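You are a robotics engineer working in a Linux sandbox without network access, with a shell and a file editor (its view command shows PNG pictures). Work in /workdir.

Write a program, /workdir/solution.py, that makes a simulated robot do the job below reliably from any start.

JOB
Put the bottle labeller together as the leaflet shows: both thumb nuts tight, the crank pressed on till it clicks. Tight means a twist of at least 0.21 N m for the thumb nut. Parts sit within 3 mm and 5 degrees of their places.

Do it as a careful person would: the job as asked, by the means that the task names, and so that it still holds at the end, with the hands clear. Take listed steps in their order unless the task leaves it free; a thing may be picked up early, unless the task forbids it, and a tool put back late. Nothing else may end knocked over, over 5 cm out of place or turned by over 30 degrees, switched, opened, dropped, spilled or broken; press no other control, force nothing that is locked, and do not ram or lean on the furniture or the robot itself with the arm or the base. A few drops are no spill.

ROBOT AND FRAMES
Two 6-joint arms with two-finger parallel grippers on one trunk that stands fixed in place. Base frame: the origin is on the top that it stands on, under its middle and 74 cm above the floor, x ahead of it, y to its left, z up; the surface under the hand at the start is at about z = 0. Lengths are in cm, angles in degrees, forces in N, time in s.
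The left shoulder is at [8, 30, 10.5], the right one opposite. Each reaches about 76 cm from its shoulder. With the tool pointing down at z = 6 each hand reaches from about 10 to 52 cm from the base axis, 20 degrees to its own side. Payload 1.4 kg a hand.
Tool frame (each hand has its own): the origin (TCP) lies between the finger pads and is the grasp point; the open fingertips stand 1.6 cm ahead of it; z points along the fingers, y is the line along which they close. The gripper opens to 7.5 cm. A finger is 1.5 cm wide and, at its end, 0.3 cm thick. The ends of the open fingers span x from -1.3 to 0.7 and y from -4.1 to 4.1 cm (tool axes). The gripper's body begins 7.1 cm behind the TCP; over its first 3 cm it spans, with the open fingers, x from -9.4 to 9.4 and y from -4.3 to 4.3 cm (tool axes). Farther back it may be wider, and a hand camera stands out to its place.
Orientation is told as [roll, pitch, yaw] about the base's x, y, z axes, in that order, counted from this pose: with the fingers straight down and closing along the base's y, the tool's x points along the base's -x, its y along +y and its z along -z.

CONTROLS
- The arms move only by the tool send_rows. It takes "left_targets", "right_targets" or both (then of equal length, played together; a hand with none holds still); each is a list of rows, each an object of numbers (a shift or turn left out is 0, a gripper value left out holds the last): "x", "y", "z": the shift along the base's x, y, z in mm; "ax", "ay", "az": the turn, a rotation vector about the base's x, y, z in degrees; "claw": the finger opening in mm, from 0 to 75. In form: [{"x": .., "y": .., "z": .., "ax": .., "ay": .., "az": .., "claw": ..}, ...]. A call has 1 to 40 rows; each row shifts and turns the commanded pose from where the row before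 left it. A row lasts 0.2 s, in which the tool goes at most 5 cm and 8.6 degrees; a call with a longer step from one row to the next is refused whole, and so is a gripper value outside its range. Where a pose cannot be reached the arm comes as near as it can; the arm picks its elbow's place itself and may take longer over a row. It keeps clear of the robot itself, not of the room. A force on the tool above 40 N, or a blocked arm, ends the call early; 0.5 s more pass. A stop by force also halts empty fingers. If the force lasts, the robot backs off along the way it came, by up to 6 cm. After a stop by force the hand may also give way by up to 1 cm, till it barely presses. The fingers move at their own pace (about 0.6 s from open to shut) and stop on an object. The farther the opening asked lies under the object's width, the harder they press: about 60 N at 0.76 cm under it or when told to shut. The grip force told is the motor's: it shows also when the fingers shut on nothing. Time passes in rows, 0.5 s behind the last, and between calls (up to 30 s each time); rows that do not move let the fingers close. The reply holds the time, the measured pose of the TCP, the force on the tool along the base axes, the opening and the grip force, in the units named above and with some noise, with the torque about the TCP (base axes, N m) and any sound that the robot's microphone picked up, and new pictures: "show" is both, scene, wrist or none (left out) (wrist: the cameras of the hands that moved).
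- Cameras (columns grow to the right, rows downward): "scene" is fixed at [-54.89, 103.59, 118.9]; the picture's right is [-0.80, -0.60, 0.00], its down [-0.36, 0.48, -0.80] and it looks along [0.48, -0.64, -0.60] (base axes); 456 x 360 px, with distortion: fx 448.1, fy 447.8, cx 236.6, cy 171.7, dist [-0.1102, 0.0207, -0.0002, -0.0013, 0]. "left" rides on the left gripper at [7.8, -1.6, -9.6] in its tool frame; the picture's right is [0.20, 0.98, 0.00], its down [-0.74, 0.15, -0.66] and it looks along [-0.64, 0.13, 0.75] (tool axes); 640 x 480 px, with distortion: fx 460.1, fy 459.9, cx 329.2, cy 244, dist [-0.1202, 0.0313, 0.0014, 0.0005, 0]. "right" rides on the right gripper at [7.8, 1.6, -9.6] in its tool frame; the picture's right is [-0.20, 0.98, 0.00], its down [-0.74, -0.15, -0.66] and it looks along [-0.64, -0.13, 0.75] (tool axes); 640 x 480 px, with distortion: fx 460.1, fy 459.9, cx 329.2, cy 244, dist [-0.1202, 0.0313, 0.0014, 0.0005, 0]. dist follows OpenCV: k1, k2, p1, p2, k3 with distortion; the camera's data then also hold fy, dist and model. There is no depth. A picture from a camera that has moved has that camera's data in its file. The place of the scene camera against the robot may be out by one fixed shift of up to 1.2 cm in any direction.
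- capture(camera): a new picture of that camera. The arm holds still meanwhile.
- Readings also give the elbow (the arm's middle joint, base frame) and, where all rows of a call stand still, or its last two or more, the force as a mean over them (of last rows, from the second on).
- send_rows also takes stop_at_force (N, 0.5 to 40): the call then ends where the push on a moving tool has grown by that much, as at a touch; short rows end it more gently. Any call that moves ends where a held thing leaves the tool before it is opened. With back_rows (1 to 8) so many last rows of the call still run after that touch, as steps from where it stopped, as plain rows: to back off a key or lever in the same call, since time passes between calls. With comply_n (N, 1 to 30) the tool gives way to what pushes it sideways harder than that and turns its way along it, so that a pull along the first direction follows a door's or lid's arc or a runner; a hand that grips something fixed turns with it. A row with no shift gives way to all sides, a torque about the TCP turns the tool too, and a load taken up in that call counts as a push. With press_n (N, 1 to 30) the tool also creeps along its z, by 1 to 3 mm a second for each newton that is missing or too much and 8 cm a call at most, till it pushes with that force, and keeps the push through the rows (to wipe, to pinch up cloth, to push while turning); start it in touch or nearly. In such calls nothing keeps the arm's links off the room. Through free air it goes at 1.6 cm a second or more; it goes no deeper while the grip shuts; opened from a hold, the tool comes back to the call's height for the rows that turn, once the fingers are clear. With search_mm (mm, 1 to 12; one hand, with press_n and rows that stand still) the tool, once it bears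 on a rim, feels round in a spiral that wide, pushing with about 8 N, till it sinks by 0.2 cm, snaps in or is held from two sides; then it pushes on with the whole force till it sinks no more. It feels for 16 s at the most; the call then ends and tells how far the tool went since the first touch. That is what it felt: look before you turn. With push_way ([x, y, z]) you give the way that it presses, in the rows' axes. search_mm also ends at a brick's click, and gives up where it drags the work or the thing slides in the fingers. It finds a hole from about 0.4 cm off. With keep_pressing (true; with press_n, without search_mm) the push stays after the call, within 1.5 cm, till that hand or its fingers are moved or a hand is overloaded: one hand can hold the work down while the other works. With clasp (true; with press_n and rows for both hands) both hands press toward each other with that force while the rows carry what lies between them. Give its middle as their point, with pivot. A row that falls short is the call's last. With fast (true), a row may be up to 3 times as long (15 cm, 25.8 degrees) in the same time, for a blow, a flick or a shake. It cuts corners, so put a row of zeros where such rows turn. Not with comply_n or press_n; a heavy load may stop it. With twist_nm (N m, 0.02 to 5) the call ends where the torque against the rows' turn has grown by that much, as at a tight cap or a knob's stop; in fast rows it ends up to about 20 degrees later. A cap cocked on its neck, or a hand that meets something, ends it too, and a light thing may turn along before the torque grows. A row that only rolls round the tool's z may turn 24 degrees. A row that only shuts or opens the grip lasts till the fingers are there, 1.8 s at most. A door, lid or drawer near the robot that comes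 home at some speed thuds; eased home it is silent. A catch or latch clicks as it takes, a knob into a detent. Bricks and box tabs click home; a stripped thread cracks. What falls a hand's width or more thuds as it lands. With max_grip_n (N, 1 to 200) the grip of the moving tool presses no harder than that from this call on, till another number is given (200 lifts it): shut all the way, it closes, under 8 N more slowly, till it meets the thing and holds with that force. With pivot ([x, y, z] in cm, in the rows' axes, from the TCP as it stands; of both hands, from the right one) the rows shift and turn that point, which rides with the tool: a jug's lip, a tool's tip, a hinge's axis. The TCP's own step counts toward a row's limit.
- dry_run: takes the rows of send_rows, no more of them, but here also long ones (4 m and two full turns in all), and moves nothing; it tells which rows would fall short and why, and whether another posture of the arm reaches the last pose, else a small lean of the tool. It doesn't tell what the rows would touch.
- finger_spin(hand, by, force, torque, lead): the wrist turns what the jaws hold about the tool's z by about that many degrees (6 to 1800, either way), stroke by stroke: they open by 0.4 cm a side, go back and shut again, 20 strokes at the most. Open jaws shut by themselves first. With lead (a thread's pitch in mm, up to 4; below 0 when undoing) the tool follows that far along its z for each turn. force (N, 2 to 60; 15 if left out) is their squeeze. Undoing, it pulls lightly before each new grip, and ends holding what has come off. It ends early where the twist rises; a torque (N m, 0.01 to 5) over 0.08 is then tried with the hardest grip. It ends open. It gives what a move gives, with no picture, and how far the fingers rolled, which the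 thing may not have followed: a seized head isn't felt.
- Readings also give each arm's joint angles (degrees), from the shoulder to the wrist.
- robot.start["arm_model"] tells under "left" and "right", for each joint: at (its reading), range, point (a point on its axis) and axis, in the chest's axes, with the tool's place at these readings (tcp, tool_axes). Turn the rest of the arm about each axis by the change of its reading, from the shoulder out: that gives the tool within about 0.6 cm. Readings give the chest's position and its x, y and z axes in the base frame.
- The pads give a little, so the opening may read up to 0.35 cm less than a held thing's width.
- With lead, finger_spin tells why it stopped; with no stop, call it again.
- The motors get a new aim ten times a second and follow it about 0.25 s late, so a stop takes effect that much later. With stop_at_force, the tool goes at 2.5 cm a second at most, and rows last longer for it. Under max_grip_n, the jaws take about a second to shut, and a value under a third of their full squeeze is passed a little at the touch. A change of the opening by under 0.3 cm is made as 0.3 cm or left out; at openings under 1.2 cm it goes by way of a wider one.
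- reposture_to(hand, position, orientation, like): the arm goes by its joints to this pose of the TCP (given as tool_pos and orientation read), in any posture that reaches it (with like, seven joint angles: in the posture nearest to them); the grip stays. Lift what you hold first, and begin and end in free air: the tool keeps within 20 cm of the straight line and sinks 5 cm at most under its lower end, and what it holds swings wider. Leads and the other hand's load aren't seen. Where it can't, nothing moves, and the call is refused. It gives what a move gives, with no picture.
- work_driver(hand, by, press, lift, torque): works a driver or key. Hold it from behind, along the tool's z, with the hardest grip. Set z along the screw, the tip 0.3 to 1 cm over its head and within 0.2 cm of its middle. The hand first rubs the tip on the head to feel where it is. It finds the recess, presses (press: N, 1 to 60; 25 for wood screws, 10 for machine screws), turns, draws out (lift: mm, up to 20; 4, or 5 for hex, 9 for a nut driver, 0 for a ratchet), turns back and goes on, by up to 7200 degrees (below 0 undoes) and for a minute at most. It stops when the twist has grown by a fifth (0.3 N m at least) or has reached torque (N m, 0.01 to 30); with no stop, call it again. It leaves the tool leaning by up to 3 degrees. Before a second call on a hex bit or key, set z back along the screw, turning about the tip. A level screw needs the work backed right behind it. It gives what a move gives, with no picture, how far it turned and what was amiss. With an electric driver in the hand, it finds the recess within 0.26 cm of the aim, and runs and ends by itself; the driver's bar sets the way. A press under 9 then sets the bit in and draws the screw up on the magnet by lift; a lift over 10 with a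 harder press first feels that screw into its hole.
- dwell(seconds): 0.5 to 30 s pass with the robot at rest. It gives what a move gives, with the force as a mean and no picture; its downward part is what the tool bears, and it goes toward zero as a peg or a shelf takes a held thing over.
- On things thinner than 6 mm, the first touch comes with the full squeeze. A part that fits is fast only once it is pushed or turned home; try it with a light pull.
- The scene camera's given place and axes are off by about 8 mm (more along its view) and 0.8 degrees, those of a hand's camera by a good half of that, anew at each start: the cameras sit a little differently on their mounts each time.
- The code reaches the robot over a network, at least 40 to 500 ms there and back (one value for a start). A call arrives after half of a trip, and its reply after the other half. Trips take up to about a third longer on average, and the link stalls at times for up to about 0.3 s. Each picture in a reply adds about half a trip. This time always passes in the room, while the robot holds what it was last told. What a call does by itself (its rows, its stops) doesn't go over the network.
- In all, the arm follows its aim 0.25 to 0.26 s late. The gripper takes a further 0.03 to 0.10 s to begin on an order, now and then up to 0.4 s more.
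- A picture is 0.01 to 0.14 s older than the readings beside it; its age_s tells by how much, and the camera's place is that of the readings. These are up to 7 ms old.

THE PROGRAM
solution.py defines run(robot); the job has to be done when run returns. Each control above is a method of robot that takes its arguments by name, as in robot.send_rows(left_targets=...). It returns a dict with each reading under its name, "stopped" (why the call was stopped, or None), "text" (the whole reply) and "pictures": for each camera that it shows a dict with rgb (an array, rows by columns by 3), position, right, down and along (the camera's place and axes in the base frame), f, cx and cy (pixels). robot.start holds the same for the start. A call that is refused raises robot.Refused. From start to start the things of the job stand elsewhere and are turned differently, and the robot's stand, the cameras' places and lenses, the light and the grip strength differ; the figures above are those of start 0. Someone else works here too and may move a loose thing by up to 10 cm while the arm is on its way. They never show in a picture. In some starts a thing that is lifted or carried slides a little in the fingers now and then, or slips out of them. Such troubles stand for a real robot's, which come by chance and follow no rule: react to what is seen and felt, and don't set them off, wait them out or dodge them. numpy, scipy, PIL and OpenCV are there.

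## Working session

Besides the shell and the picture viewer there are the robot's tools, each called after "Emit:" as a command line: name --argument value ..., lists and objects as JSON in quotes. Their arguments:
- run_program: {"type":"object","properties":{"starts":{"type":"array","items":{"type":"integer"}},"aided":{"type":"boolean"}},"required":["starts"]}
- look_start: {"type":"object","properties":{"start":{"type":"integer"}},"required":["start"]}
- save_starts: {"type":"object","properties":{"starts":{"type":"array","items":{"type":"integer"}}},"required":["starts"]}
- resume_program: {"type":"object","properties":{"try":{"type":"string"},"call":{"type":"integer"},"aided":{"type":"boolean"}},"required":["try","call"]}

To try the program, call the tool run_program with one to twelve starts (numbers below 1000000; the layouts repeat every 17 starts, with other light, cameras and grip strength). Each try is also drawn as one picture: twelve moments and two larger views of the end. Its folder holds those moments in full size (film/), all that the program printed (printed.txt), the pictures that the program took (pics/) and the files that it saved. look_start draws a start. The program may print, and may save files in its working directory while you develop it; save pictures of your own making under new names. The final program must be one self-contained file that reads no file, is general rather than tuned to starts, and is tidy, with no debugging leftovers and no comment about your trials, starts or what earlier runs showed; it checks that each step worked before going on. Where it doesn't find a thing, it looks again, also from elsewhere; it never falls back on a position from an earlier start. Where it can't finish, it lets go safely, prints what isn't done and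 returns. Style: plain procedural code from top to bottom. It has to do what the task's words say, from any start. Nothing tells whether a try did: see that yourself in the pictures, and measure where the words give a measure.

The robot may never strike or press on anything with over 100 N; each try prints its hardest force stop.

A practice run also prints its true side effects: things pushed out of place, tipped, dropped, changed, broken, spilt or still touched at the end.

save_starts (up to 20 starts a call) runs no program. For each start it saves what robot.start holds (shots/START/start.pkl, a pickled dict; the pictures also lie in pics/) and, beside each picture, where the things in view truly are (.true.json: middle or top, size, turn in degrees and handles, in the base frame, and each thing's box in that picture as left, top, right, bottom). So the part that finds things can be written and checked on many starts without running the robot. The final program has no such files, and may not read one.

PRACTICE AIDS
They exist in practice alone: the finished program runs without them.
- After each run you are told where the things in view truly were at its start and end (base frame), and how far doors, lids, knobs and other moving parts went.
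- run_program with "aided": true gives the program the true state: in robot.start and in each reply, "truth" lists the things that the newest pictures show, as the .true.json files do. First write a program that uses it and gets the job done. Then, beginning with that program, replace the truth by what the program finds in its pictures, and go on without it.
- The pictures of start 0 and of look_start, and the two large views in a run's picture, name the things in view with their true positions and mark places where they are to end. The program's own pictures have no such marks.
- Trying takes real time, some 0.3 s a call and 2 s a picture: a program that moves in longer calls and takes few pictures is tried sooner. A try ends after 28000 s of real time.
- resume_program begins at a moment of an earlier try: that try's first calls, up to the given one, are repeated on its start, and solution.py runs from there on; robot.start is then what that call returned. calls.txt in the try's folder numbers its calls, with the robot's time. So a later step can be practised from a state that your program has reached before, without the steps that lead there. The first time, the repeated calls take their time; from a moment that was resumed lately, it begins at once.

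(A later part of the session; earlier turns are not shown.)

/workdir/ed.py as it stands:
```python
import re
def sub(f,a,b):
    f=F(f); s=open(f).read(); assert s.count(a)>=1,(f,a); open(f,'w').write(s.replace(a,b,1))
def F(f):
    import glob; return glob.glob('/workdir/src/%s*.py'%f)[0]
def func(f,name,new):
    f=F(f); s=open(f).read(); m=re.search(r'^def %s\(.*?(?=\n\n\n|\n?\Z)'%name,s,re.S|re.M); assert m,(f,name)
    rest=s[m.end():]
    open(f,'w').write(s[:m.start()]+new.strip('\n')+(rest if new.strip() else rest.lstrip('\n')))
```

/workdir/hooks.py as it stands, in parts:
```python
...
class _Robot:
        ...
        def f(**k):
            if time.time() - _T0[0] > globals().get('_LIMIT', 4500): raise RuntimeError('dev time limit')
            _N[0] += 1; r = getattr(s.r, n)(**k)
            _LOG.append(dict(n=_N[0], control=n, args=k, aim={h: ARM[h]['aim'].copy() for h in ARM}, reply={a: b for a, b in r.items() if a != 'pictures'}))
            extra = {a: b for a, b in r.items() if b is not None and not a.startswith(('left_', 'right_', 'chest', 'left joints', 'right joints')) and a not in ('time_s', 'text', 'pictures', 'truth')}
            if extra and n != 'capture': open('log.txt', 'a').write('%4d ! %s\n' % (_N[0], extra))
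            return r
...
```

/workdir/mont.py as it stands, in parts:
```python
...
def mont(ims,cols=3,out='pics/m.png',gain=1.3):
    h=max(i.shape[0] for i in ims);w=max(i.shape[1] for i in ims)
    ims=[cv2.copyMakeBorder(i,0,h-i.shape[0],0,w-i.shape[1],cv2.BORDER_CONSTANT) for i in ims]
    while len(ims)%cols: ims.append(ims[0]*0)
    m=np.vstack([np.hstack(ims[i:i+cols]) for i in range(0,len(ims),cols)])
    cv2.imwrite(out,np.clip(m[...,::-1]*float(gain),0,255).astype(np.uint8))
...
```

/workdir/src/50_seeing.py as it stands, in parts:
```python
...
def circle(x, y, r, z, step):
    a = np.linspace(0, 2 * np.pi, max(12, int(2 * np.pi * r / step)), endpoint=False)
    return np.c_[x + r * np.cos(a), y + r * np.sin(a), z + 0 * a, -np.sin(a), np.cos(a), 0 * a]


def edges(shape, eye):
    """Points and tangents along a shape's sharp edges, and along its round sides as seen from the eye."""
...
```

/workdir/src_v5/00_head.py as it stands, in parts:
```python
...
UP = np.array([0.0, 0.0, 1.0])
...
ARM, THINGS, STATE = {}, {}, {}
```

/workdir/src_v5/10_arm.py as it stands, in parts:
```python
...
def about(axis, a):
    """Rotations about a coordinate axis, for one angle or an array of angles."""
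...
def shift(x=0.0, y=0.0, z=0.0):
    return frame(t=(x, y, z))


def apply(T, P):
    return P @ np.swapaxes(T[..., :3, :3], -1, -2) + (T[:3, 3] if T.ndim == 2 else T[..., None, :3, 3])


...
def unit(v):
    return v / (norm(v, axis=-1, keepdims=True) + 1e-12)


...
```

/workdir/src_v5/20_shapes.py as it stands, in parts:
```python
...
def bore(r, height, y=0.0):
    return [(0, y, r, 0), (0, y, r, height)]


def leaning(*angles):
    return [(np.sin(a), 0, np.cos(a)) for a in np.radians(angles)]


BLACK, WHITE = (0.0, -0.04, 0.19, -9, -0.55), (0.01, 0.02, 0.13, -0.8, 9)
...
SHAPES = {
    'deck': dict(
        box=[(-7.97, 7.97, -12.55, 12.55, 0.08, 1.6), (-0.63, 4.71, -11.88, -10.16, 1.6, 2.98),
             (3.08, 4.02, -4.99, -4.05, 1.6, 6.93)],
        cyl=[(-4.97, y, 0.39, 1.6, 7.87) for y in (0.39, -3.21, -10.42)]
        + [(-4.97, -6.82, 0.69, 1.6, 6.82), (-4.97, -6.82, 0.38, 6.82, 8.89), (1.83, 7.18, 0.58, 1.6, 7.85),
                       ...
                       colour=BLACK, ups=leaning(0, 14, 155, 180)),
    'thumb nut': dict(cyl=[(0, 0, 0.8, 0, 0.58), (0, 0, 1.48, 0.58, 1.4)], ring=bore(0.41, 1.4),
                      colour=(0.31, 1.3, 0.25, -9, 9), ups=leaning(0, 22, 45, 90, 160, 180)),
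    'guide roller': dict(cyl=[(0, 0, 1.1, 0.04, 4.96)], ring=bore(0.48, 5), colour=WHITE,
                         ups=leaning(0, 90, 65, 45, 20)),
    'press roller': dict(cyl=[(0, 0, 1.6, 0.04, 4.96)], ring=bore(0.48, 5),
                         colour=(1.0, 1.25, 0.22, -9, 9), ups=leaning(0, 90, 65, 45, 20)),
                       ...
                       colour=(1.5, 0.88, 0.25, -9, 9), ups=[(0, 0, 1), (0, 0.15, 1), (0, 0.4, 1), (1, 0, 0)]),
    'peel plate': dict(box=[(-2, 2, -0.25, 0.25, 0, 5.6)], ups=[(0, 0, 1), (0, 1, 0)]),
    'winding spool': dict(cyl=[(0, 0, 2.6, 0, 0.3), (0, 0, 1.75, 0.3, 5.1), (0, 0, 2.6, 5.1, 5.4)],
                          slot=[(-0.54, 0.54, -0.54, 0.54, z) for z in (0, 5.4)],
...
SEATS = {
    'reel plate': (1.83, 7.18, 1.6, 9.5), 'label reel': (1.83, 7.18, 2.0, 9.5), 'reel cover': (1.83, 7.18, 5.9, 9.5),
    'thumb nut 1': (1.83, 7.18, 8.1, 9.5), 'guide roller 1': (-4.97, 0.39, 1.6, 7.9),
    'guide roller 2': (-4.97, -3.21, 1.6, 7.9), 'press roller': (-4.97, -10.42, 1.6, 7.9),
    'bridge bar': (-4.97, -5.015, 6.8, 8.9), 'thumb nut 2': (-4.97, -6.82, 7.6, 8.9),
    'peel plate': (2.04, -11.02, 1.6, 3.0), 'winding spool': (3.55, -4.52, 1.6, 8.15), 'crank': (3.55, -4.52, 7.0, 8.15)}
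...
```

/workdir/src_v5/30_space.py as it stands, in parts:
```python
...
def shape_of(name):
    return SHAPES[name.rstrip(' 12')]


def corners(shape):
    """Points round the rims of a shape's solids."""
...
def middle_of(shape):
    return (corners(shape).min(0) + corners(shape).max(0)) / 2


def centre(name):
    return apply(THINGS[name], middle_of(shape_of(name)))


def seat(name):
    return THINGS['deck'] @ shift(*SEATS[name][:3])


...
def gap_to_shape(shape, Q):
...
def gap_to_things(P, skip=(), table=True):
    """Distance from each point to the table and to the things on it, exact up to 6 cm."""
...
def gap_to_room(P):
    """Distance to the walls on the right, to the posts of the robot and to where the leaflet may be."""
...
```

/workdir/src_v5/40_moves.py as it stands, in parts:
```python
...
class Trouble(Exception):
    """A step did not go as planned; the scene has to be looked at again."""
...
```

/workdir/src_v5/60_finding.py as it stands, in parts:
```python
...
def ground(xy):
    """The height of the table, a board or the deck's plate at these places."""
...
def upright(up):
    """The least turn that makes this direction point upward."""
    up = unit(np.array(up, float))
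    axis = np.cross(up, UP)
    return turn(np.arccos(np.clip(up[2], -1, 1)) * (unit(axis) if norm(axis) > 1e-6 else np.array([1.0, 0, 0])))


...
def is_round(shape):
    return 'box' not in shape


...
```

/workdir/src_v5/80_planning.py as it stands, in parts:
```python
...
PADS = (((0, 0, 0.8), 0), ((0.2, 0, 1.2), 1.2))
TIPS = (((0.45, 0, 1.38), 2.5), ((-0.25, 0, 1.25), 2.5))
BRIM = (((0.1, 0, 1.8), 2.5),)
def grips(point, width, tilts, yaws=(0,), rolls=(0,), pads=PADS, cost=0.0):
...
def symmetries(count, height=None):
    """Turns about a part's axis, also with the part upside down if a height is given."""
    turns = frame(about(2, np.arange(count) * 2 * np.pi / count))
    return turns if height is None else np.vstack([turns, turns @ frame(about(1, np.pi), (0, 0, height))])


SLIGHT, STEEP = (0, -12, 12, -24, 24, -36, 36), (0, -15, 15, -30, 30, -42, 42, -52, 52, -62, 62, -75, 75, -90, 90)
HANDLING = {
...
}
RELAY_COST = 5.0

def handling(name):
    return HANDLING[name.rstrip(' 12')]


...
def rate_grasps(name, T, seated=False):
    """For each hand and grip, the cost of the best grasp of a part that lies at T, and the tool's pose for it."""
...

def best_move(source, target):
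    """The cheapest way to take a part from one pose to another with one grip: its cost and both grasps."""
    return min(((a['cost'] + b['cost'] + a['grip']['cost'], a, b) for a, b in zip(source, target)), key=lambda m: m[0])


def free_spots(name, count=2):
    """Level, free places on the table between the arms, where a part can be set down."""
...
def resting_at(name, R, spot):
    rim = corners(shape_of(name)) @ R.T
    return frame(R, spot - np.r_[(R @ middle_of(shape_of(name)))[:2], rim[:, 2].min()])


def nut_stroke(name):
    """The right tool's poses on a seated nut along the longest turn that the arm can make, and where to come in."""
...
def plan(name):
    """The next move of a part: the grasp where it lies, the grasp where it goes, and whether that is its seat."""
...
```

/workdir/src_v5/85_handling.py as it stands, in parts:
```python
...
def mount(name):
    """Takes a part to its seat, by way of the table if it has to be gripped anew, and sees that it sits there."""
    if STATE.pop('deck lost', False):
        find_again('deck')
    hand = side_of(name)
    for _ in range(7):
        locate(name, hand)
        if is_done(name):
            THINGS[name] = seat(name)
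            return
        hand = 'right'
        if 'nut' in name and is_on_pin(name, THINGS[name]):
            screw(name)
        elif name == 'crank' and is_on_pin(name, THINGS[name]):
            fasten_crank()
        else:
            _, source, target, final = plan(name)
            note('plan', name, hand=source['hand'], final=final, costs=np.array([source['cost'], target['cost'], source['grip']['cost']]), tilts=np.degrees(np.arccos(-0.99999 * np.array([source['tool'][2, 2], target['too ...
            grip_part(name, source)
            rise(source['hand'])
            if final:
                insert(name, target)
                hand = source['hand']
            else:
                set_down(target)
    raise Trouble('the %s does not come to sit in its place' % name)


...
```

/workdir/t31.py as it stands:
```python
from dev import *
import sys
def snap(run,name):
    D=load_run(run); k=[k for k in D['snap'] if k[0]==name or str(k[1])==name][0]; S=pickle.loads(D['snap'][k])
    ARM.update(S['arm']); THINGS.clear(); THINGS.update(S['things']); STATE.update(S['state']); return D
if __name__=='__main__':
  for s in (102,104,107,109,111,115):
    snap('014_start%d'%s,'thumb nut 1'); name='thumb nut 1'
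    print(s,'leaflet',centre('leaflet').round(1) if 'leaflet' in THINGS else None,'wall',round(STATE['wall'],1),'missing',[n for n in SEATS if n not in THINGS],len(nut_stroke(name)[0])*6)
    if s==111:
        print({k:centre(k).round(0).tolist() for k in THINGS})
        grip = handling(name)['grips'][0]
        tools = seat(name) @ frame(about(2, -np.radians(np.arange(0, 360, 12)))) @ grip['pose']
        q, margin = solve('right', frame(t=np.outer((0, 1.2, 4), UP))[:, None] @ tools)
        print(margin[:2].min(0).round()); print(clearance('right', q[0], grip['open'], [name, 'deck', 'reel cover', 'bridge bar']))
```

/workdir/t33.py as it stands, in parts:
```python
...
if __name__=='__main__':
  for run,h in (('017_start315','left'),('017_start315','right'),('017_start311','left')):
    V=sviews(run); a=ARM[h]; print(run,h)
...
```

```bash
cd /workdir && python3 - <<'E'
from ed import *
sub('20',"'thumb nut': dict(cyl=[(0, 0, 0.8, 0, 0.58), (0, 0, 1.48, 0.58, 1.4)], ring=bore(0.41, 1.4),\n                      colour","'thumb nut': dict(cyl=[(0, 0, 0.8, 0, 0.58), (0, 0, 1.51, 0.64, 1.28), (0, 0, 1.39, 0.58, 1.4)],\n                      ring=bore(0.46, 1.4), colour")
sub('20',"dict(cyl=[(0, 0, 1.1, 0.04, 4.96)], ring=bore(0.48, 5), colour=WHITE,","dict(cyl=[(0, 0, 1.1, 0.08, 4.92), (0, 0, 1.01, 0, 5)], ring=bore(0.55, 5), colour=WHITE,")
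sub('20',"dict(cyl=[(0, 0, 1.6, 0.04, 4.96)], ring=bore(0.48, 5),","dict(cyl=[(0, 0, 1.6, 0.08, 4.92), (0, 0, 1.51, 0, 5)], ring=bore(0.55, 5),")
E
for k in 0 1; do python3 t37.py $k > /tmp/o$k.txt 2>&1 & done; grep -H -E "slipped|thud|no longer" runs/01[3-7]*/log.txt | cut -c1-170; wait; cat /tmp/o[01].txt | cut -c1-250
```

```text
runs/017_start309/log.txt: 125    284 trouble  text=the label reel is no longer where it was | None
runs/017_start310/log.txt: 453 ! {'stopped': 'stopped in row 26 (right hand): the held thing left the tool; the commanded pose is now the measured one', 'heard': 'thud', 
0 102 65s rpl 0.68 0.0; lre 0.77 0.0; rco 0.78 0.0; t1 0.67 0.1; pro 0.70 0.0; bba 0.65 0.1; t2 0.66 0.3; ppl 0.65 0.0; wsp 0.68 0.0; ccr 0.43 0.1; g1 0.65 0.1; g2 0.57 0.1; | none:; g2 0.42 @[54.0, -61.0, 2.0]
2 102 3s t2 0.61 0.7 was 0.68 after 0.4
4 104 47s rpl 0.71 0.0; lre 0.78 0.0; rco 0.80 0.0; t1 0.76 0.1; pro 0.79 0.1; bba 0.72 0.0; t2 0.70 0.1; ppl 0.71 0.0; wsp 0.74 0.0; ccr 0.69 0.0; g1 0.67 0.2; g2 0.67 0.1; | none:; g2 0.36 @[54.0, -61.0, 1.0]
6 104 4s bba 0.79 0.4 was 0.79 after 0.64
8 109 53s rpl 0.77 0.0; lre 0.64 0.0; rco 0.72 0.0; t1 0.66 0.1; pro 0.79 0.1; bba 0.71 0.0; t2 0.59 0.0; ppl 0.67 0.0; wsp 0.74 0.0; ccr 0.67 0.0; g1 0.65 0.2; g2 0.77 0.1; | none:; g2 0.39 @[43.0, -58.0, 1.0]
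10 111 46s rpl 0.79 0.0; lre 0.78 0.0; rco 0.80 0.0; t1 0.73 0.1; pro 0.71 0.1; bba 0.66 0.0; t2 0.70 0.0; ppl 0.63 0.0; wsp 0.69 0.0; ccr 0.67 0.0; g1 0.66 0.1; g2 0.64 0.0; | none:; g2 0.42 @[46.0, -58.0, 2.0]
12 115 3s rco 0.81 1.1 was 0.82 after 0.76
14 307 4s bba 0.62 0.4 was 0.61 after 0.72
16 309 61s rpl 0.79 0.1; lre 0.80 0.0; rco 0.81 0.0; t1 0.73 0.1; pro 0.70 0.1; bba 0.67 0.0; t2 0.69 0.1; ppl 0.65 0.0; wsp 0.69 0.0; ccr 0.64 0.1; g1 0.58 @[46.0, -55.0, 3.0]; g2 0.69 0.1; | none:; g2 0.43 @[33.0, -61.0, 1.0]
18 309 3s g1 0.60 2.6 was 0.71 after 0.59
20 309 6s g2 0.31 @[31.0, -27.0, 2.0] was 0.51 after 0.36
22 309 5s g2 0.27 @[40.0, -8.0, 3.0] was 0.49 after 0.4
24 310 2s t1 0.69 0.8 was 0.76 after 0.67
26 311 46s rpl 0.75 0.0; lre 0.71 0.0; rco 0.74 0.0; t1 0.68 0.0; pro 0.75 0.1; bba 0.73 0.0; t2 0.63 0.0; ppl 0.59 0.0; wsp 0.71 0.0; ccr 0.64 0.0; g1 0.63 0.2; g2 0.65 0.1; | none:; g2 0.40 @[36.0, -64.0, 2.0]
28 314 55s rpl 0.73 0.0; lre 0.67 0.0; rco 0.72 0.0; t1 0.67 0.0; pro 0.73 0.0; bba 0.66 0.0; t2 0.61 0.1; ppl 0.62 0.0; wsp 0.64 0.0; ccr 0.65 0.0; g1 0.59 0.1; g2 0.65 0.0; | none:; g2 0.35 @[45.0, -59.0, 1.0]
30 316 67s rpl 0.76 0.0; lre 0.66 0.0; rco 0.72 0.0; t1 0.67 0.1; pro 0.68 0.2; bba 0.67 0.0; t2 0.63 0.0; ppl 0.61 0.0; wsp 0.65 0.0; ccr 0.46 0.3; g1 0.61 0.1; g2 0.71 0.1; | none:; g2 0.34 @[54.0, -62.0, 2.0]
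32 316 2s t1 0.63 0.7 was 0.67 after 0.6
34 316 2s t2 0.60 0.7 was 0.64 after 0.55
36 317 2s lre 0.70 2.1 was 0.74 after 0.77
38 317 2s g2 0.68 2.5 was 0.70 after 0.73
40 317 2s g2 0.71 2.5 was 0.73 after 0.6
1 102 2s rpl 0.74 1.1 was 0.75 after 0.71
3 102 4s ccr 0.65 2.9 was 0.65 after 0.58
5 104 2s rpl 0.75 1.1 was 0.76 after 0.74
7 107 56s rpl 0.80 0.0; lre 0.79 0.0; rco 0.77 0.0; t1 0.71 0.1; pro 0.72 0.1; bba 0.69 0.0; t2 0.69 0.1; ppl 0.56 0.0; wsp 0.66 0.0; ccr 0.60 0.0; g1 0.62 0.1; g2 0.59 0.1; | none:; g2 0.38 @[42.0, -64.0, 1.0]
9 109 2s pro 0.81 2.5 was 0.84 after 0.7
11 115 47s rpl 0.77 0.0; lre 0.84 0.0; rco 0.80 0.0; t1 0.73 0.1; pro 0.80 0.1; bba 0.72 0.0; t2 0.72 0.1; ppl 0.61 0.0; wsp 0.70 0.0; ccr 0.70 0.0; g1 0.76 0.1; g2 0.70 0.1; | none:; g2 0.37 @[44.0, -64.0, 2.0]
13 307 65s rpl 0.78 0.0; lre 0.73 0.0; rco 0.79 0.0; t1 0.67 0.1; pro 0.67 0.1; bba 0.62 0.0; t2 0.65 0.1; ppl 0.56 0.0; wsp 0.68 0.0; ccr 0.47 0.5; g1 0.63 0.1; g2 0.60 0.1; | none:; g2 0.37 @[31.0, -61.0, 1.0]
15 308 45s rpl 0.61 0.0; lre 0.74 0.0; rco 0.76 0.0; t1 0.66 0.0; pro 0.77 0.1; bba 0.72 0.0; t2 0.61 0.0; ppl 0.69 0.0; wsp 0.74 0.0; ccr 0.68 0.0; g1 0.68 0.1; g2 0.66 0.1; | none:; g2 0.36 @[42.0, -61.0, 1.0]
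17 309 2s lre 0.81 2.2 was 0.81 after 0.74
19 309 4s g2 0.25 @[30.0, -22.0, 4.0] was 0.55 after 0.29
21 309 6s g2 0.33 @[56.0, -30.0, 1.0] was 0.44 after 0.29
23 310 52s rpl 0.67 0.0; lre 0.77 0.0; rco 0.80 0.0; t1 0.73 0.1; pro 0.70 0.1; bba 0.67 0.0; t2 0.70 0.1; ppl 0.60 0.0; wsp 0.70 0.0; ccr 0.59 0.1; g1 0.68 0.0; g2 0.68 0.1; | none:; g2 0.39 @[37.0, -30.0, 1.0]
25 310 6s g1 0.54 2.5 was 0.57 after 0.56
27 312 47s rpl 0.71 0.0; lre 0.78 0.0; rco 0.79 0.0; t1 0.67 0.1; pro 0.73 0.0; bba 0.68 0.0; t2 0.63 0.1; ppl 0.63 0.0; wsp 0.71 0.0; ccr 0.64 0.1; g1 0.62 0.1; g2 0.59 0.1; | none:; g2 0.44 @[31.0, -62.0, 2.0]
29 314 2s pro 0.64 2.5 was 0.67 after 0.63
31 316 2s t1 0.60 0.8 was 0.67 after 0.62
33 316 7s g2 0.53 2.6 was 0.59 after 0.55
35 317 57s rpl 0.66 0.0; lre 0.76 0.0; rco 0.73 0.0; t1 0.70 0.1; pro 0.72 0.1; bba 0.73 0.0; t2 0.65 0.0; ppl 0.73 0.0; wsp 0.68 0.0; ccr 0.37 @[43.0, -49.0, 2.0]; g1 0.70 0.0; g2 0.67 0.2; | none:; g2 0.37 @[36.0, -63.0, 2.0]
37 317 3s g2 0.68 2.5 was 0.70 after 0.66
39 317 3s g2 0.70 2.5 was 0.70 after 0.62
41 317 4s ccr 0.69 2.8 was 0.68 after 0.57
```

```bash
cd /workdir && grep -H -E "left the tool" runs/*/log.txt | cut -c1-130 | awk -F'[/ ]+' '{print $2,$4,$5}' | tr '\n' ';'; echo; for r in $(grep -l "left the tool" runs/01[3-7]*/log.txt); do echo $r; grep -B6 -A6 "left the tool" $r | grep -E " (plan|closed|search|load) " | cut -c1-150; done
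```

```text
010_start14 491 !;011_start1 ! {'stopped':;011_start1 2202 trouble;011_start14 171 !;011_start14 171 364;011_start14 528 !;011_start14 528 964;011_start14 ! {'stopped':;011_start14 2547 trouble;011_start14 ! {'stopped':;011_start14 2655 trouble;014_start104 77 !;014_start104 77 209;014_start104 668 !;014_start104 668 1399;014_start107 385 !;014_start107 385 888;014_start109 610 !;014_start109 610 1238;014_start111 535 !;014_start111 535 975;014_start111 600 !;014_start111 600 1115;017_start307 559 !;017_start307 559 1094;017_start309 657 !;017_start309 657 1434;017_start310 235 !;017_start310 235 542;017_start310 453 !;017_start310 453 1093;017_start315 247 !;017_start315 247 516;017_start316 289 !;017_start316 289 578;017_start316 797 !;017_start316 797 1635;
runs/014_start104/log.txt
  63    189 plan reel plate hand=left final=True costs=[0.36 0.47 1.70] tilts=[14.75 24.00] at=[46.95 26.04 2.11]
  75    206 closed reel plate width=3.59 off=[0.05 -0.00 -0.06] force=37.20
  97    249 search reel plate score=0.76 at=[46.82 24.67 0.88]
 103    264 plan reel plate hand=left final=True costs=[0.36 0.47 1.70] tilts=[14.70 24.00] at=[46.87 24.53 2.09]
 654   1374 plan bridge bar hand=right final=True costs=[0.45 0.45 0.00] tilts=[0.26 0.26] at=[23.20 -42.58 2.03]
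 666   1392 closed bridge bar width=2.51 off=[0.07 0.00 -0.12] force=57.90
 688   1438 search bridge bar score=0.79 at=[27.88 -33.09 0.73]
runs/014_start107/log.txt
runs/014_start109/log.txt
 596   1217 plan press roller hand=right final=True costs=[0.85 1.92 2.29] tilts=[39.28 52.00] at=[36.38 -60.23 1.66]
 608   1234 closed press roller width=3.09 off=[-0.14 0.00 -0.05] force=45.10
 631   1280 search press roller score=0.84 at=[38.04 -63.39 1.18]
 637   1294 plan press roller hand=right final=True costs=[0.87 1.92 2.29] tilts=[38.58 52.00] at=[37.99 -60.81 1.60]
runs/014_start111/log.txt
runs/017_start307/log.txt
 545   1071 plan bridge bar hand=right final=True costs=[0.55 0.40 0.00] tilts=[0.26 0.26] at=[24.14 -44.15 1.93]
 557   1090 closed bridge bar width=2.53 off=[-0.09 0.00 -0.01] force=52.90
 580   1134 search bridge bar score=0.61 at=[24.92 -42.24 1.62]
runs/017_start309/log.txt
 643   1414 plan guide roller 2 hand=right final=True costs=[2.76 2.57 2.29] tilts=[40.68 52.00] at=[36.33 -26.31 2.74]
 655   1430 closed guide roller 2 width=1.99 off=[0.21 -0.00 -0.03] force=52.40
runs/017_start310/log.txt
 221    515 plan thumb nut 1 hand=left final=False costs=[0.75 1.00 0.00] tilts=[0.26 0.26] at=[27.58 15.87 1.70]
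 233    537 closed thumb nut 1 width=2.90 off=[-0.02 0.00 -0.16] force=35.90
 255    582 search thumb nut 1 score=0.76 at=[26.91 15.29 0.82]
 261    600 plan thumb nut 1 hand=left final=False costs=[0.36 0.40 1.20] tilts=[0.26 0.26] at=[26.90 15.31 1.61]
 439   1062 plan guide roller 1 hand=right final=True costs=[0.38 1.92 1.09] tilts=[37.96 52.00] at=[35.29 -59.66 1.46]
 451   1085 closed guide roller 1 width=2.04 off=[0.04 -0.00 -0.05] force=51.80
 473   1146 search guide roller 1 score=0.57 at=[27.72 -39.63 2.09]
runs/017_start315/log.txt
 234    500 plan reel cover hand=left final=True costs=[0.38 0.47 1.70] tilts=[25.19 24.00] at=[42.38 8.48 2.10]
 246    515 closed reel cover width=2.44 off=[-0.07 -0.00 -0.05] force=35.80
 267    556 search reel cover score=0.75 at=[43.18 7.05 1.05]
runs/017_start316/log.txt
 275    551 plan thumb nut 1 hand=right final=True costs=[1.60 0.00 0.13] tilts=[6.01 6.00] at=[19.96 -22.01 0.64]
 288    576 closed thumb nut 1 width=2.91 off=[-0.02 0.00 0.06] force=34.60
 309    633 search thumb nut 1 score=0.67 at=[19.88 -22.04 0.13]
 782   1602 plan thumb nut 2 hand=right final=False costs=[0.31 0.43 1.51] tilts=[33.78 15.00] at=[25.80 0.54 1.14]
 795   1630 closed thumb nut 2 width=2.88 off=[-0.04 0.00 -0.05] force=35.10
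 817   1692 search thumb nut 2 score=0.64 at=[25.02 -5.41 -0.51]
```

```bash
cd /workdir && cat > t46.py <<'E'
# Monte-Carlo of the planner on drop poses: t46.py seed count [name filter]
from t31 import *
import time,os
RUNS=['017_start307','017_start308','017_start311','017_start312','017_start314','017_start317','014_start104','014_start109','014_start115']
REST={'label reel':[0,90],'thumb nut':[0,180,180,90],'guide roller':[90,90,90,0],'press roller':[90,90,90,0],'winding spool':[0,90],'reel plate':[0],'reel cover':[0]}
def dense(name):
    s=shape_of(name); return np.vstack([edges(s,np.array([9,0,3.]))[:,:3],edges(s,np.array([0,9,3.]))[:,:3],middle_of(s)])
def gap(name,T): return gap_to_things(apply(T,dense(name))+(0,0,0.06),[name],table=False).min()
def crank_rests():
    h=ConvexHull(corners(SHAPES['crank'])); com=np.array([1.4,0,1.6]); out=[]
    for eq in np.unique(h.equations.round(3),axis=0):
        p=com-(eq[:3]@com+eq[3])*eq[:3]
        if (h.equations[:,:3]@p+h.equations[:,3]).max()<0.01: out.append(-eq[:3])
    return out
def sample(seed,names):
    rng=np.random.default_rng(seed)
    while True:
        run,name=RUNS[rng.integers(len(RUNS))],names[rng.integers(len(names))]
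        try: snap(run,name)
        except IndexError: continue
        if name in THINGS: break
    STATE['shunned']=[]; a,b=centre(name)[:2],seat(name)[:2,3]; del THINGS[name]; kind=name.rstrip(' 12')
    if kind in REST: up=leaning(rng.choice(REST[kind]))[0]
    elif kind=='crank': r=crank_rests(); up=r[rng.integers(len(r))]
    else: up={'bridge bar':[(0,0,1),(0,0,1),(1,0,0)],'peel plate':[(0,1,0)]*3}[kind][rng.integers(3)]
    while True:
        xy=a+(b-a)*rng.uniform(0,1)**1.5+rng.normal(0,3,2); R=about(2,rng.uniform(0,6.28))@upright(up)
        T=resting_at(name,R,np.r_[xy,ground(xy[None])]); rim=apply(T,corners(shape_of(name)))
        if gap(name,T)>0 and np.ptp(ground(apply(T,middle_of(shape_of(name)))[:2]+circle(0,0,0.8,0,0.4)[:,:2]))==0 and gap_to_room(rim).min()>0: break
    if is_round(shape_of(name)) and abs(R[2,2])<0.1 and 'nut' not in name and rng.random()<0.7:
        way=np.cross(UP,R[:,2])*0.1; h=ground(T[None,:2,3])
        for _ in range(int(rng.uniform(30,120))):
            N=shift(*way)@T
            if gap(name,N)<=0 or ground(apply(N,middle_of(shape_of(name)))[None,:2]+10*way[:2])<ground(xy[None]) or gap_to_room(apply(N,corners(shape_of(name)))).min()<0: break
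            T=N
    THINGS[name]=T; return run,name,up
def play(name):
    steps=[]
    for _ in range(6):
        t=time.process_time()
        try: cost,a,b,final=plan(name)
        except Trouble as e: steps.append('NO GRASP'); return False,steps
        steps.append('%s %.1f(%.0f>%.0f %.0fs)'%(a['hand'][0],cost,*np.degrees(np.arccos(-0.99999*np.array([a['tool'][2,2],b['tool'][2,2]]))),time.process_time()-t))
        if final: return True,steps
        THINGS[name]=b['tool']@inv(b['grip']['pose'])
    return False,steps
if __name__=='__main__':
    names=[n for n in SEATS if len(sys.argv)<3 or any(k in n for k in sys.argv[2].split(','))]
    for seed in eval(sys.argv[1]):
        run,name,up=sample(seed,names); at=centre(name); g=gap(name,THINGS[name])
        near=min((gap_to_shape(shape_of(n),apply(inv(T),apply(THINGS[name],dense(name))+(0,0,0.3))).min(),n) for n,T in THINGS.items() if n!=name)
        ok,steps=play(name)
        print('ok ' if ok else 'BAD',seed,run[-3:],name,np.round(up,1),at.round(1),'near %.1f %s'%near,' '.join(steps),flush=True)
E
python3 t46.py "range(0,60)" > /tmp/o0.txt 2>&1 & python3 t46.py "range(60,120)" > /tmp/o1.txt 2>&1; wait; cat /tmp/o[01].txt | cut -c1-200 | grep -v "^ok " ; cat /tmp/o[01].txt | wc -l; head -20 /tmp/o0.txt
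```

```text
BAD 7 115 bridge bar [1 0 0] [ 27.8 -50.8   2.1] near 0.3 right board NO GRASP
BAD 10 104 crank [ 0.5 -0.2 -0.9] [ 34.9 -53.9   2. ] near 0.3 right board NO GRASP
BAD 12 317 thumb nut 1 [1. 0. 0.] [31.6  2.6  2.3] near 0.3 left board NO GRASP
BAD 14 308 peel plate [0 1 0] [ 29.  -38.5   1.1] near 0.3 right board NO GRASP
BAD 15 115 thumb nut 2 [ 0.  0. -1.] [40.7  3.1  1.5] near 0.3 left board NO GRASP
BAD 20 115 thumb nut 1 [ 0.  0. -1.] [25.1  8.6  1.5] near 0.3 left board NO GRASP
BAD 21 311 peel plate [0 1 0] [ 42.5 -42.5   1.1] near 0.3 right board NO GRASP
BAD 23 307 thumb nut 2 [ 0.  0. -1.] [19.8 15.9  0.7] near 0.8 left board NO GRASP
BAD 24 312 thumb nut 1 [1. 0. 0.] [32.4 -1.1  1.5] near 0.1 deck NO GRASP
BAD 37 308 thumb nut 2 [ 0.  0. -1.] [38.1 27.2  1.5] near 0.3 left board NO GRASP
BAD 38 311 guide roller 2 [1. 0. 0.] [ 33.5 -33.9   1.1] near 0.0 deck NO GRASP
BAD 43 314 bridge bar [0 0 1] [ 23.1 -48.4   1.2] near 0.3 right board NO GRASP
BAD 47 307 thumb nut 2 [ 0.  0. -1.] [21.6  0.   0.7] near 2.0 left board NO GRASP
BAD 50 109 peel plate [0 1 0] [ 34.6 -37.2   1.1] near 0.3 right board NO GRASP
BAD 55 115 peel plate [0 1 0] [ 45.  -59.9   1.1] near 0.2 holders NO GRASP
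BAD 56 312 thumb nut 2 [ 0.  0. -1.] [ 31.9 -20.1   2.3] near 0.2 deck NO GRASP
BAD 57 307 thumb nut 2 [1. 0. 0.] [26.2  6.6  2.3] near 0.3 left board NO GRASP
BAD 58 314 thumb nut 1 [ 0.  0. -1.] [26.5  7.2  1.5] near 0.3 left board NO GRASP
BAD 59 109 bridge bar [1 0 0] [ 19.9 -36.7   2.1] near 0.3 right board NO GRASP
BAD 60 308 thumb nut 1 [ 0.  0. -1.] [32.6  2.4  0.7] near 0.2 left board NO GRASP
BAD 66 115 crank [ 0.5 -0.2 -0.9] [ 32.3 -58.6   2. ] near 0.3 right board NO GRASP
BAD 68 314 guide roller 2 [1. 0. 0.] [ 31.4 -18.9   2.7] near 0.0 deck NO GRASP
BAD 71 115 thumb nut 1 [ 0.  0. -1.] [24.1 -1.5  1.5] near 0.3 left board NO GRASP
BAD 76 317 peel plate [0 1 0] [ 36.2 -49.6   1.1] near 0.3 holders NO GRASP
BAD 78 104 guide roller 2 [1. 0. 0.] [ 32.  -30.4   1.1] near 0.1 right board NO GRASP
BAD 83 104 thumb nut 1 [ 0.  0. -1.] [31.2  6.4  1.5] near 0.3 left board NO GRASP
BAD 86 115 bridge bar [0 0 1] [ 28.7 -40.2   1.2] near 0.3 holders NO GRASP
BAD 87 317 press roller [1. 0. 0.] [ 34.  -59.5   2.4] near 0.3 right board NO GRASP
BAD 91 104 thumb nut 1 [ 0.  0. -1.] [29.1  8.4  1.5] near 0.3 left board NO GRASP
BAD 92 314 bridge bar [1 0 0] [ 30.3 -39.3   2.1] near 0.0 holders NO GRASP
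BAD 96 109 thumb nut 2 [1. 0. 0.] [35.3  3.4  1.5] near 0.3 left board NO GRASP
BAD 105 311 bridge bar [1 0 0] [ 22.4 -49.2   2.1] near 0.3 right board NO GRASP
BAD 106 314 crank [ 0.4 -0.4 -0.8] [ 51.8 -38.7   1.2] near 0.9 right board NO GRASP
BAD 107 307 bridge bar [1 0 0] [ 31.3 -40.1   2.1] near 0.3 right board NO GRASP
BAD 114 308 thumb nut 2 [1. 0. 0.] [37.  15.4  2.3] near 0.3 left board NO GRASP
120
ok  0 109 bridge bar [0 0 1] [ 27.3 -39.8   1.2] near 0.0 holders r 3.7(0>0 0s)
ok  1 314 press roller [0. 0. 1.] [ 13.9 -46.3   2.5] near 6.5 right board r 1.1(15>15 0s)
ok  2 109 thumb nut 1 [0. 0. 1.] [26.9  2.7  0.7] near 0.1 left board r 1.3(6>6 1s)
ok  3 109 label reel [0. 0. 1.] [25.8  0.1  2.3] near -0.1 deck r 0.9(15>15 1s)
ok  4 104 crank [-0.3  0.   0.9] [ 37.2 -33.6   2.7] near 0.3 right board r 1.5(19>0 1s)
ok  5 104 peel plate [0 1 0] [ 39.8 -40.2   1.1] near 0.3 right board r 20.1(28>28 1s) r 7.6(38>52 0s)
ok  6 314 press roller [1. 0. 0.] [ 19.7 -41.7   1.6] near 0.1 right board r 6.5(40>52 0s)
BAD 7 115 bridge bar [1 0 0] [ 27.8 -50.8   2.1] near 0.3 right board NO GRASP
ok  8 104 thumb nut 1 [0. 0. 1.] [26.8 -0.4  0.7] near 0.3 deck r 1.3(6>6 1s)
ok  9 312 winding spool [1. 0. 0.] [ 44.4 -31.4   2.6] near 0.4 right board r 11.9(38>52 1s) r 0.9(15>15 1s)
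BAD 10 104 crank [ 0.5 -0.2 -0.9] [ 34.9 -53.9   2. ] near 0.3 right board NO GRASP
ok  11 308 label reel [1. 0. 0.] [21.3 22.6  3.7] near 0.3 left board l 2.7(38>52 0s)
BAD 12 317 thumb nut 1 [1. 0. 0.] [31.6  2.6  2.3] near 0.3 left board NO GRASP
ok  13 115 winding spool [1. 0. 0.] [ 44.5 -42.8   3.4] near 0.3 right board r 2.8(38>52 0s)
BAD 14 308 peel plate [0 1 0] [ 29.  -38.5   1.1] near 0.3 right board NO GRASP
BAD 15 115 thumb nut 2 [ 0.  0. -1.] [40.7  3.1  1.5] near 0.3 left board NO GRASP
ok  16 314 press roller [0. 0. 1.] [ 16.1 -48.    2.5] near 4.3 right board r 1.1(15>15 0s)
ok  17 104 winding spool [0. 0. 1.] [ 32.5 -35.8   3.5] near 0.2 holders r 0.9(15>15 1s)
ok  18 115 guide roller 1 [1. 0. 0.] [ 16.4 -18.8   1.1] near 7.4 deck r 6.4(31>62 0s)
ok  19 317 guide roller 2 [1. 0. 0.] [ 42.1 -49.3   1.9] near 0.3 right board r 12.1(40>52 1s) r 0.9(0>0 0s)
```

```bash
cd /workdir && python3 - <<'E'
from ed import *
s=open(F('80')).read()
a=s.index('SLIGHT, STEEP ='); b=s.index('RELAY_COST = ')
s=s[:a]+'''def roller(width):
    """Grips for a roller: near its end, and, to fetch it out of a corner, in its middle or by both ends."""
    return grips((0, 0, 4.0), width, STEEP) + grips((0, 0, 2.5), width, (90, -75, 75), pads=PADS + TIPS[:1], cost=1.0) \\
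        + grips((0, 0, 2.5), 5.0, (0,), rolls=(90,), pads=PADS + TIPS[:1], cost=2.0)


def settling(*pairs):
    """Ways to set a part down: how far it leans when it is let go, and when it has settled."""
    return [leaning(*pair) for pair in pairs]


SLIGHT, STEEP = (0, -12, 12, -24, 24, -36, 36), (0, -15, 15, -30, 30, -42, 42, -52, 52, -62, 62, -75, 75, -90, 90)
OVER = (180, -160, 160, -145, 145, -138, 138)
FLAT, ROLLING = settling((0, 0)), settling((0, 0), (90, 90))
HANDLING = {
    'reel plate': dict(grips=grips((0, 0, 1.55), 3.7, SLIGHT), same=symmetries(24), force=40, rests=FLAT),
    'label reel': dict(grips=grips((0, 0, 3.4), 5.8, STEEP) + grips((0, 2.3, 2.25), 4.5, (0,), rolls=(-90,), cost=3.0),
                       same=symmetries(24, 4.5), force=20, rests=ROLLING),
    'reel cover': dict(grips=grips((0, 0, 1.95), 2.58, SLIGHT), same=symmetries(24), force=40, rests=FLAT),
    'thumb nut': dict(grips=grips((0, 0, 1.05), 2.96, (-6,) + STEEP) + grips((0, 0, 0.96), 2.96, OVER, pads=TIPS)
                      + grips((0, 0.7, 0.7), 1.4, (0,), rolls=(-90,), cost=2.0), same=symmetries(24), force=40,
                      rests=settling((0, 0), (22, 0), (90, 90), (97, 90), (180, 180))),
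    'guide roller': dict(grips=roller(2.2), same=symmetries(24, 5), force=50, rests=ROLLING),
    'press roller': dict(grips=roller(3.2), same=symmetries(24, 5), force=50, rests=ROLLING),
    'bridge bar': dict(grips=grips((0, 0, 0.5), 2.6, SLIGHT, (90,))
                       + [grip for y in (1.5, 3, 4.5) for grip in grips((0, y, 0.5), 2.6, (0, -20, 20), (90,), cost=5 + y)]
                       + [grip for y in (0, 3) for grip in grips((0.7, y, 0.4), 0.8, (0, -20, 20), (90,), (90,), cost=3.0)],
                       same=symmetries(2, 0.8), force=60, twist=0.03, rests=settling((0, 0), (63, 0))),
    'peel plate': dict(grips=grips((0, 0, 4.6), 0.5, SLIGHT) + grips((0, 0, 4.6), 4.0, STEEP, (90,), cost=1.0)
                       + grips((0, 0.1, 4.6), 4.0, STEEP, (90, -90), pads=TIPS)
                       + grips((0, 0.1, 2.8), 4.0, STEEP[-4:], (90, -90), pads=TIPS, cost=1.0)
                       + [grip for x in (0, 1.2) for grip in grips((x, 0.1, 2.8), 5.6, (0, -15, 15), rolls=(-90,), pads=TIPS, cost=3.0)],
                       same=symmetries(2, 5.6), force=50, twist=0.04, hop=0.11, rests=[[(0, 1, 0)] * 2]),
    'winding spool': dict(grips=grips((0, 0, 5.25), 5.2, STEEP[:11], range(0, 90, 15))
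                          + grips((0, 0, 2.7), 3.5, (90,), range(0, 90, 15), cost=2.0),
                          same=symmetries(4, 5.4), force=60, twist=0.2, rests=ROLLING),
    'crank': dict(grips=grips((0, 0, 1.3), 2.4, SLIGHT, (0, 180)) + grips((4, 0, 3.3), 1.52, STEEP, (90, -90))
                  + grips((0, 0, 0.95), 1.9, STEEP[:9], (0, 180), (90, -90), PADS + BRIM),
                  same=symmetries(1), force=60, rests=[[up] * 2 for up in SHAPES['crank']['ups'][:3]]),
}
'''+s[b:]
open(F('80'),'w').write(s)
func('80','best_move','''
def costs_of(grasps):
    return np.array([grasp['cost'] for grasp in grasps])
''')
func('80','plan','''
def relays(name, rests):
    """For each way to set the part down on the table, the grasps that leave it and those that take it again."""
    found = []
    for spot in free_spots(name):
        for ups in rests:
            turns = 1 if is_round(shape_of(name)) and abs(ups[0][2]) == 1 else 12
            for R in about(2, np.arange(turns) * np.pi / 6):
                rated = [rate_grasps(name, resting_at(name, R @ upright(up), spot)) for up in dict.fromkeys(ups)]
                found.append((rated[0], rated[-1]))
    return found


def plan(name):
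    """The next move of a part: the grasp where it lies, the grasp where it goes, and whether that is its seat."""
    rim = apply(THINGS[name], corners(shape_of(name)))
    sunk = np.clip(np.min(ground(rim[:, :2])) - rim[:, 2].min(), 0, 0.5)
    here, there = rate_grasps(name, shift(z=sunk) @ THINGS[name]), rate_grasps(name, seat(name), seated=True)
    if 'nut' in name:
        stroke, way_in = nut_stroke(name)
        for grasp in there:
            square = grasp['grip'] is handling(name)['grips'][0] and grasp['hand'] == 'right'
            grasp.update(cost=0 if square else np.inf, tool=stroke[way_in])
    own = np.array([grasp['grip']['cost'] for grasp in here])
    to_go, targets, stops, rests = own + costs_of(there), np.array(there), [], handling(name)['rests']
    for enough, ways in ((RELAY_COST + 2, rests[:1]), (2 * RELAY_COST + 4, rests[1:])):
        if (costs_of(here) + to_go).min() > enough:
            stops += relays(name, ways)
            for leave, take in stops * 4:
                by_stop = own + costs_of(leave) + RELAY_COST + (costs_of(take) + to_go).min()
                targets, to_go = np.where(by_stop < to_go, leave, targets), np.minimum(by_stop, to_go)
    best = np.argmin(costs_of(here) + to_go)
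    if not np.isfinite(here[best]['cost'] + to_go[best]):
        raise Trouble('no grasp was found for the %s' % name)
    return dict(here[best], tool=shift(z=-sunk) @ here[best]['tool']), targets[best], targets[best] is there[best]
''')
sub('85','_, source, target, final = plan(name)','source, target, final = plan(name)')
s=open('t46.py').read()
s=s.replace("try: cost,a,b,final=plan(name)","try: a,b,final=plan(name); cost=a['cost']+b['cost']+a['grip']['cost']")
s=s.replace("        THINGS[name]=b['tool']@inv(b['grip']['pose'])\n","""        T=b['tool']@inv(b['grip']['pose']); c=apply(T,middle_of(shape_of(name)))
        for i,o in handling(name)['rests']:
            if i!=o and abs(abs(T[2,2])-abs(i[2]))<0.01 and ('nut' not in name or T[2,2]*i[2]>0):
                R=T[:3,:3]; u=np.array(o,float)
                if 'nut' in name: u=np.r_[unit(R[2,:2])*o[0],o[2]]
                else: u=u*np.sign(R[2,2])
                T=resting_at(name,upright(R@u)@R,np.r_[c[:2],ground(c[None,:2])])
        THINGS[name]=T
""")
open('t46.py','w').write(s)
E
cat > mc.sh <<'E'
#!/bin/bash
python3 t46.py "($1)[0::2]" $2 > /tmp/o0.txt 2>&1 & python3 t46.py "($1)[1::2]" $2 > /tmp/o1.txt 2>&1; wait
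cat /tmp/o[01].txt | sort -k2 -n > /tmp/mc.txt; grep -v "^ok " /tmp/mc.txt | cut -c1-200; wc -l < /tmp/mc.txt
E
chmod +x mc.sh; time ./mc.sh "range(120)"; grep nut /tmp/mc.txt | grep "^ok" | cut -c1-200 | head -24
```

```text
Still running in the background as job /tmp/bash_jobs.1000/8fdc9086234a (pid 18263).
```

```bash
cat /tmp/o[01].txt | sort -k2 -n | cut -c1-200 | grep -E "BAD|nut"; cat /tmp/o[01].txt | wc -l
```

```text
ok  2 109 thumb nut 1 [0. 0. 1.] [26.9  2.7  0.7] near 0.1 left board r 1.3(6>6 1s)
BAD 7 115 bridge bar [1 0 0] [ 27.8 -50.8   2.1] near 0.3 right board NO GRASP
ok  8 104 thumb nut 1 [0. 0. 1.] [26.8 -0.4  0.7] near 0.3 deck r 1.3(6>6 1s)
BAD 10 104 crank [ 0.5 -0.2 -0.9] [ 34.9 -53.9   2. ] near 0.3 right board NO GRASP
ok  12 317 thumb nut 1 [1. 0. 0.] [31.6  2.6  2.3] near 0.3 left board r 2.1(38>30 28s) r 1.4(6>6 1s)
ok  15 115 thumb nut 2 [ 0.  0. -1.] [40.7  3.1  1.5] near 0.3 left board r 8.6(35>48 28s) l 2.0(38>30 30s) r 1.3(6>6 1s)
ok  20 115 thumb nut 1 [ 0.  0. -1.] [25.1  8.6  1.5] near 0.3 left board l 8.2(35>48 29s) r 2.3(38>30 28s) r 1.3(6>6 1s)
BAD 21 311 peel plate [0 1 0] [ 42.5 -42.5   1.1] near 0.3 right board NO GRASP
ok  23 307 thumb nut 2 [ 0.  0. -1.] [19.8 15.9  0.7] near 0.8 left board l 7.3(42>41 32s) l 4.7(31>40 32s) r 1.3(6>6 1s)
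ok  24 312 thumb nut 1 [1. 0. 0.] [32.4 -1.1  1.5] near 0.1 deck r 4.2(0>15 34s) r 2.2(38>30 34s) r 1.3(6>6 1s)
ok  27 307 thumb nut 2 [0. 0. 1.] [23.5 17.4  1.5] near 0.3 left board l 2.0(0>0 1s) r 1.3(6>6 1s)
ok  29 115 reel plate [0. 0. 1.] [43.7 15.1  1.9] near 0.2 thumb nut 2 l 3.2(36>36 0s)
ok  37 308 thumb nut 2 [ 0.  0. -1.] [38.1 27.2  1.5] near 0.3 left board l 7.4(42>41 36s) r 2.3(38>30 36s) r 1.3(6>6 1s)
ok  40 317 thumb nut 2 [0. 0. 1.] [ 31.8 -27.1   2.3] near 0.3 deck r 2.9(0>0 1s) r 1.3(6>6 1s)
ok  44 104 label reel [1. 0. 0.] [27.7 13.5  3.7] near 0.1 thumb nut 1 l 3.1(38>52 0s)
ok  47 307 thumb nut 2 [ 0.  0. -1.] [21.6  0.   0.7] near 2.0 left board l 8.2(35>48 30s) r 2.4(38>30 31s) r 1.3(6>6 1s)
BAD 50 109 peel plate [0 1 0] [ 34.6 -37.2   1.1] near 0.3 right board NO GRASP
ok  53 104 reel plate [0. 0. 1.] [36.3 21.2  1.9] near -0.1 thumb nut 2 l 2.5(24>24 0s)
BAD 55 115 peel plate [0 1 0] [ 45.  -59.9   1.1] near 0.2 holders NO GRASP
ok  56 312 thumb nut 2 [ 0.  0. -1.] [ 31.9 -20.1   2.3] near 0.2 deck r 9.9(0>0 35s) l 8.0(35>48 34s) r 2.3(38>30 35s) r 1.3(6>6 1s)
ok  57 307 thumb nut 2 [1. 0. 0.] [26.2  6.6  2.3] near 0.3 left board r 2.4(30>15 31s) l 2.0(48>20 32s) r 1.3(6>6 1s)
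ok  58 314 thumb nut 1 [ 0.  0. -1.] [26.5  7.2  1.5] near 0.3 left board r 7.5(42>41 31s) l 1.9(48>20 31s) r 1.3(6>6 1s)
BAD 59 109 bridge bar [1 0 0] [ 19.9 -36.7   2.1] near 0.3 right board NO GRASP
ok  60 308 thumb nut 1 [ 0.  0. -1.] [32.6  2.4  0.7] near 0.2 left board l 7.7(42>42 32s) l 7.8(35>48 33s) r 2.2(38>30 32s) r 1.3(6>6 1s)
BAD 66 115 crank [ 0.5 -0.2 -0.9] [ 32.3 -58.6   2. ] near 0.3 right board NO GRASP
BAD 68 314 guide roller 2 [1. 0. 0.] [ 31.4 -18.9   2.7] near 0.0 deck NO GRASP
ok  71 115 thumb nut 1 [ 0.  0. -1.] [24.1 -1.5  1.5] near 0.3 left board l 7.6(42>41 28s) r 2.3(38>30 28s) r 1.3(6>6 1s)
BAD 76 317 peel plate [0 1 0] [ 36.2 -49.6   1.1] near 0.3 holders NO GRASP
ok  80 115 thumb nut 2 [0. 0. 1.] [43.4  5.5  1.5] near 0.3 left board l 2.1(0>0 1s) r 1.3(6>6 1s)
ok  83 104 thumb nut 1 [ 0.  0. -1.] [31.2  6.4  1.5] near 0.3 left board l 7.7(35>48 32s) r 2.2(38>30 33s) r 1.3(6>6 1s)
ok  84 317 thumb nut 2 [0. 0. 1.] [37.2  1.8  1.5] near 0.3 left board r 1.4(6>6 1s)
BAD 86 115 bridge bar [0 0 1] [ 28.7 -40.2   1.2] near 0.3 holders NO GRASP
BAD 87 317 press roller [1. 0. 0.] [ 34.  -59.5   2.4] near 0.3 right board NO GRASP
ok  91 104 thumb nut 1 [ 0.  0. -1.] [29.1  8.4  1.5] near 0.3 left board l 7.6(42>41 32s) r 2.2(38>30 32s) r 1.3(6>6 1s)
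BAD 92 314 bridge bar [1 0 0] [ 30.3 -39.3   2.1] near 0.0 holders NO GRASP
ok  96 109 thumb nut 2 [1. 0. 0.] [35.3  3.4  1.5] near 0.3 left board l 2.6(15>30 36s) r 2.3(48>20 36s) r 1.3(6>6 1s)
ok  97 308 thumb nut 2 [0. 0. 1.] [32.2 27.9  1.5] near 0.3 left board l 2.0(0>0 2s) r 1.3(6>6 1s)
ok  103 314 thumb nut 1 [0. 0. 1.] [26.8 13.5  1.5] near 0.3 left board l 2.1(0>0 1s) r 1.3(6>6 1s)
BAD 105 311 bridge bar [1 0 0] [ 22.4 -49.2   2.1] near 0.3 right board NO GRASP
BAD 106 314 crank [ 0.4 -0.4 -0.8] [ 51.8 -38.7   1.2] near 0.9 right board NO GRASP
BAD 107 307 bridge bar [1 0 0] [ 31.3 -40.1   2.1] near 0.3 right board NO GRASP
ok  112 308 label reel [1. 0. 0.] [26.3 12.9  3.7] near 0.1 thumb nut 1 l 2.6(38>52 0s)
ok  114 308 thumb nut 2 [1. 0. 0.] [37.  15.4  2.3] near 0.3 left board l 2.6(28>40 36s) r 1.3(6>6 1s)
ok  115 317 thumb nut 2 [0. 0. 1.] [36.6 -3.   1.5] near 0.3 left board r 1.3(6>6 1s)
120
```

```bash
cd /workdir && cat > t47.py <<'E'
from t46 import *
names=list(SEATS); ims=[]
for seed in map(int,sys.argv[1:]):
    run,name,up=sample(seed,names); c=centre(name); im=np.full((400,400,3),255,np.uint8); s=14
    px=lambda P:np.rint(np.c_[200-(P[:,1]-c[1])*s,200-(P[:,0]-c[0])*s]).astype(np.int32)
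    for n,T in sorted(THINGS.items(),key=lambda k:centre(k[0])[2]):
        sh=shape_of(n)
        for k in('cyl','box'):
            for solid in sh.get(k,[]):
                P=apply(T,corners({k:[solid]})); g=int(np.clip(235-25*P[:,2].max(),0,255)); col=(255,0,0) if n==name else (g,g,g)
                cv2.fillConvexPoly(im,cv2.convexHull(px(P)),col); cv2.polylines(im,[cv2.convexHull(px(P))],True,(0,0,0))
    here=rate_grasps(name,THINGS[name]); f=[i for i,g in enumerate(here) if np.isfinite(g['cost'])]
    cv2.putText(im,'%d %s %d'%(seed,name,len(f)),(5,20),0,.6,(0,0,255),2); ims.append(im); print(seed,name,[(here[i]['hand'][0],i%len(handling(name)['grips'])) for i in f])
mont(ims,4,gain=1)
E
python3 t47.py 7 10 21 50 55 68 76 86 87 92 106 107
```

```text
7 bridge bar []
10 crank []
21 peel plate [('r', 72), ('r', 120), ('r', 121), ('r', 126), ('r', 127)]
50 peel plate [('r', 50), ('r', 52), ('r', 54), ('r', 56)]
55 peel plate []
68 guide roller 2 []
76 peel plate [('r', 52), ('r', 54), ('r', 56), ('r', 58), ('r', 105), ('r', 107), ('r', 110), ('r', 120), ('r', 121), ('r', 127)]
86 bridge bar []
87 press roller []
92 bridge bar []
106 crank []
107 bridge bar []
```

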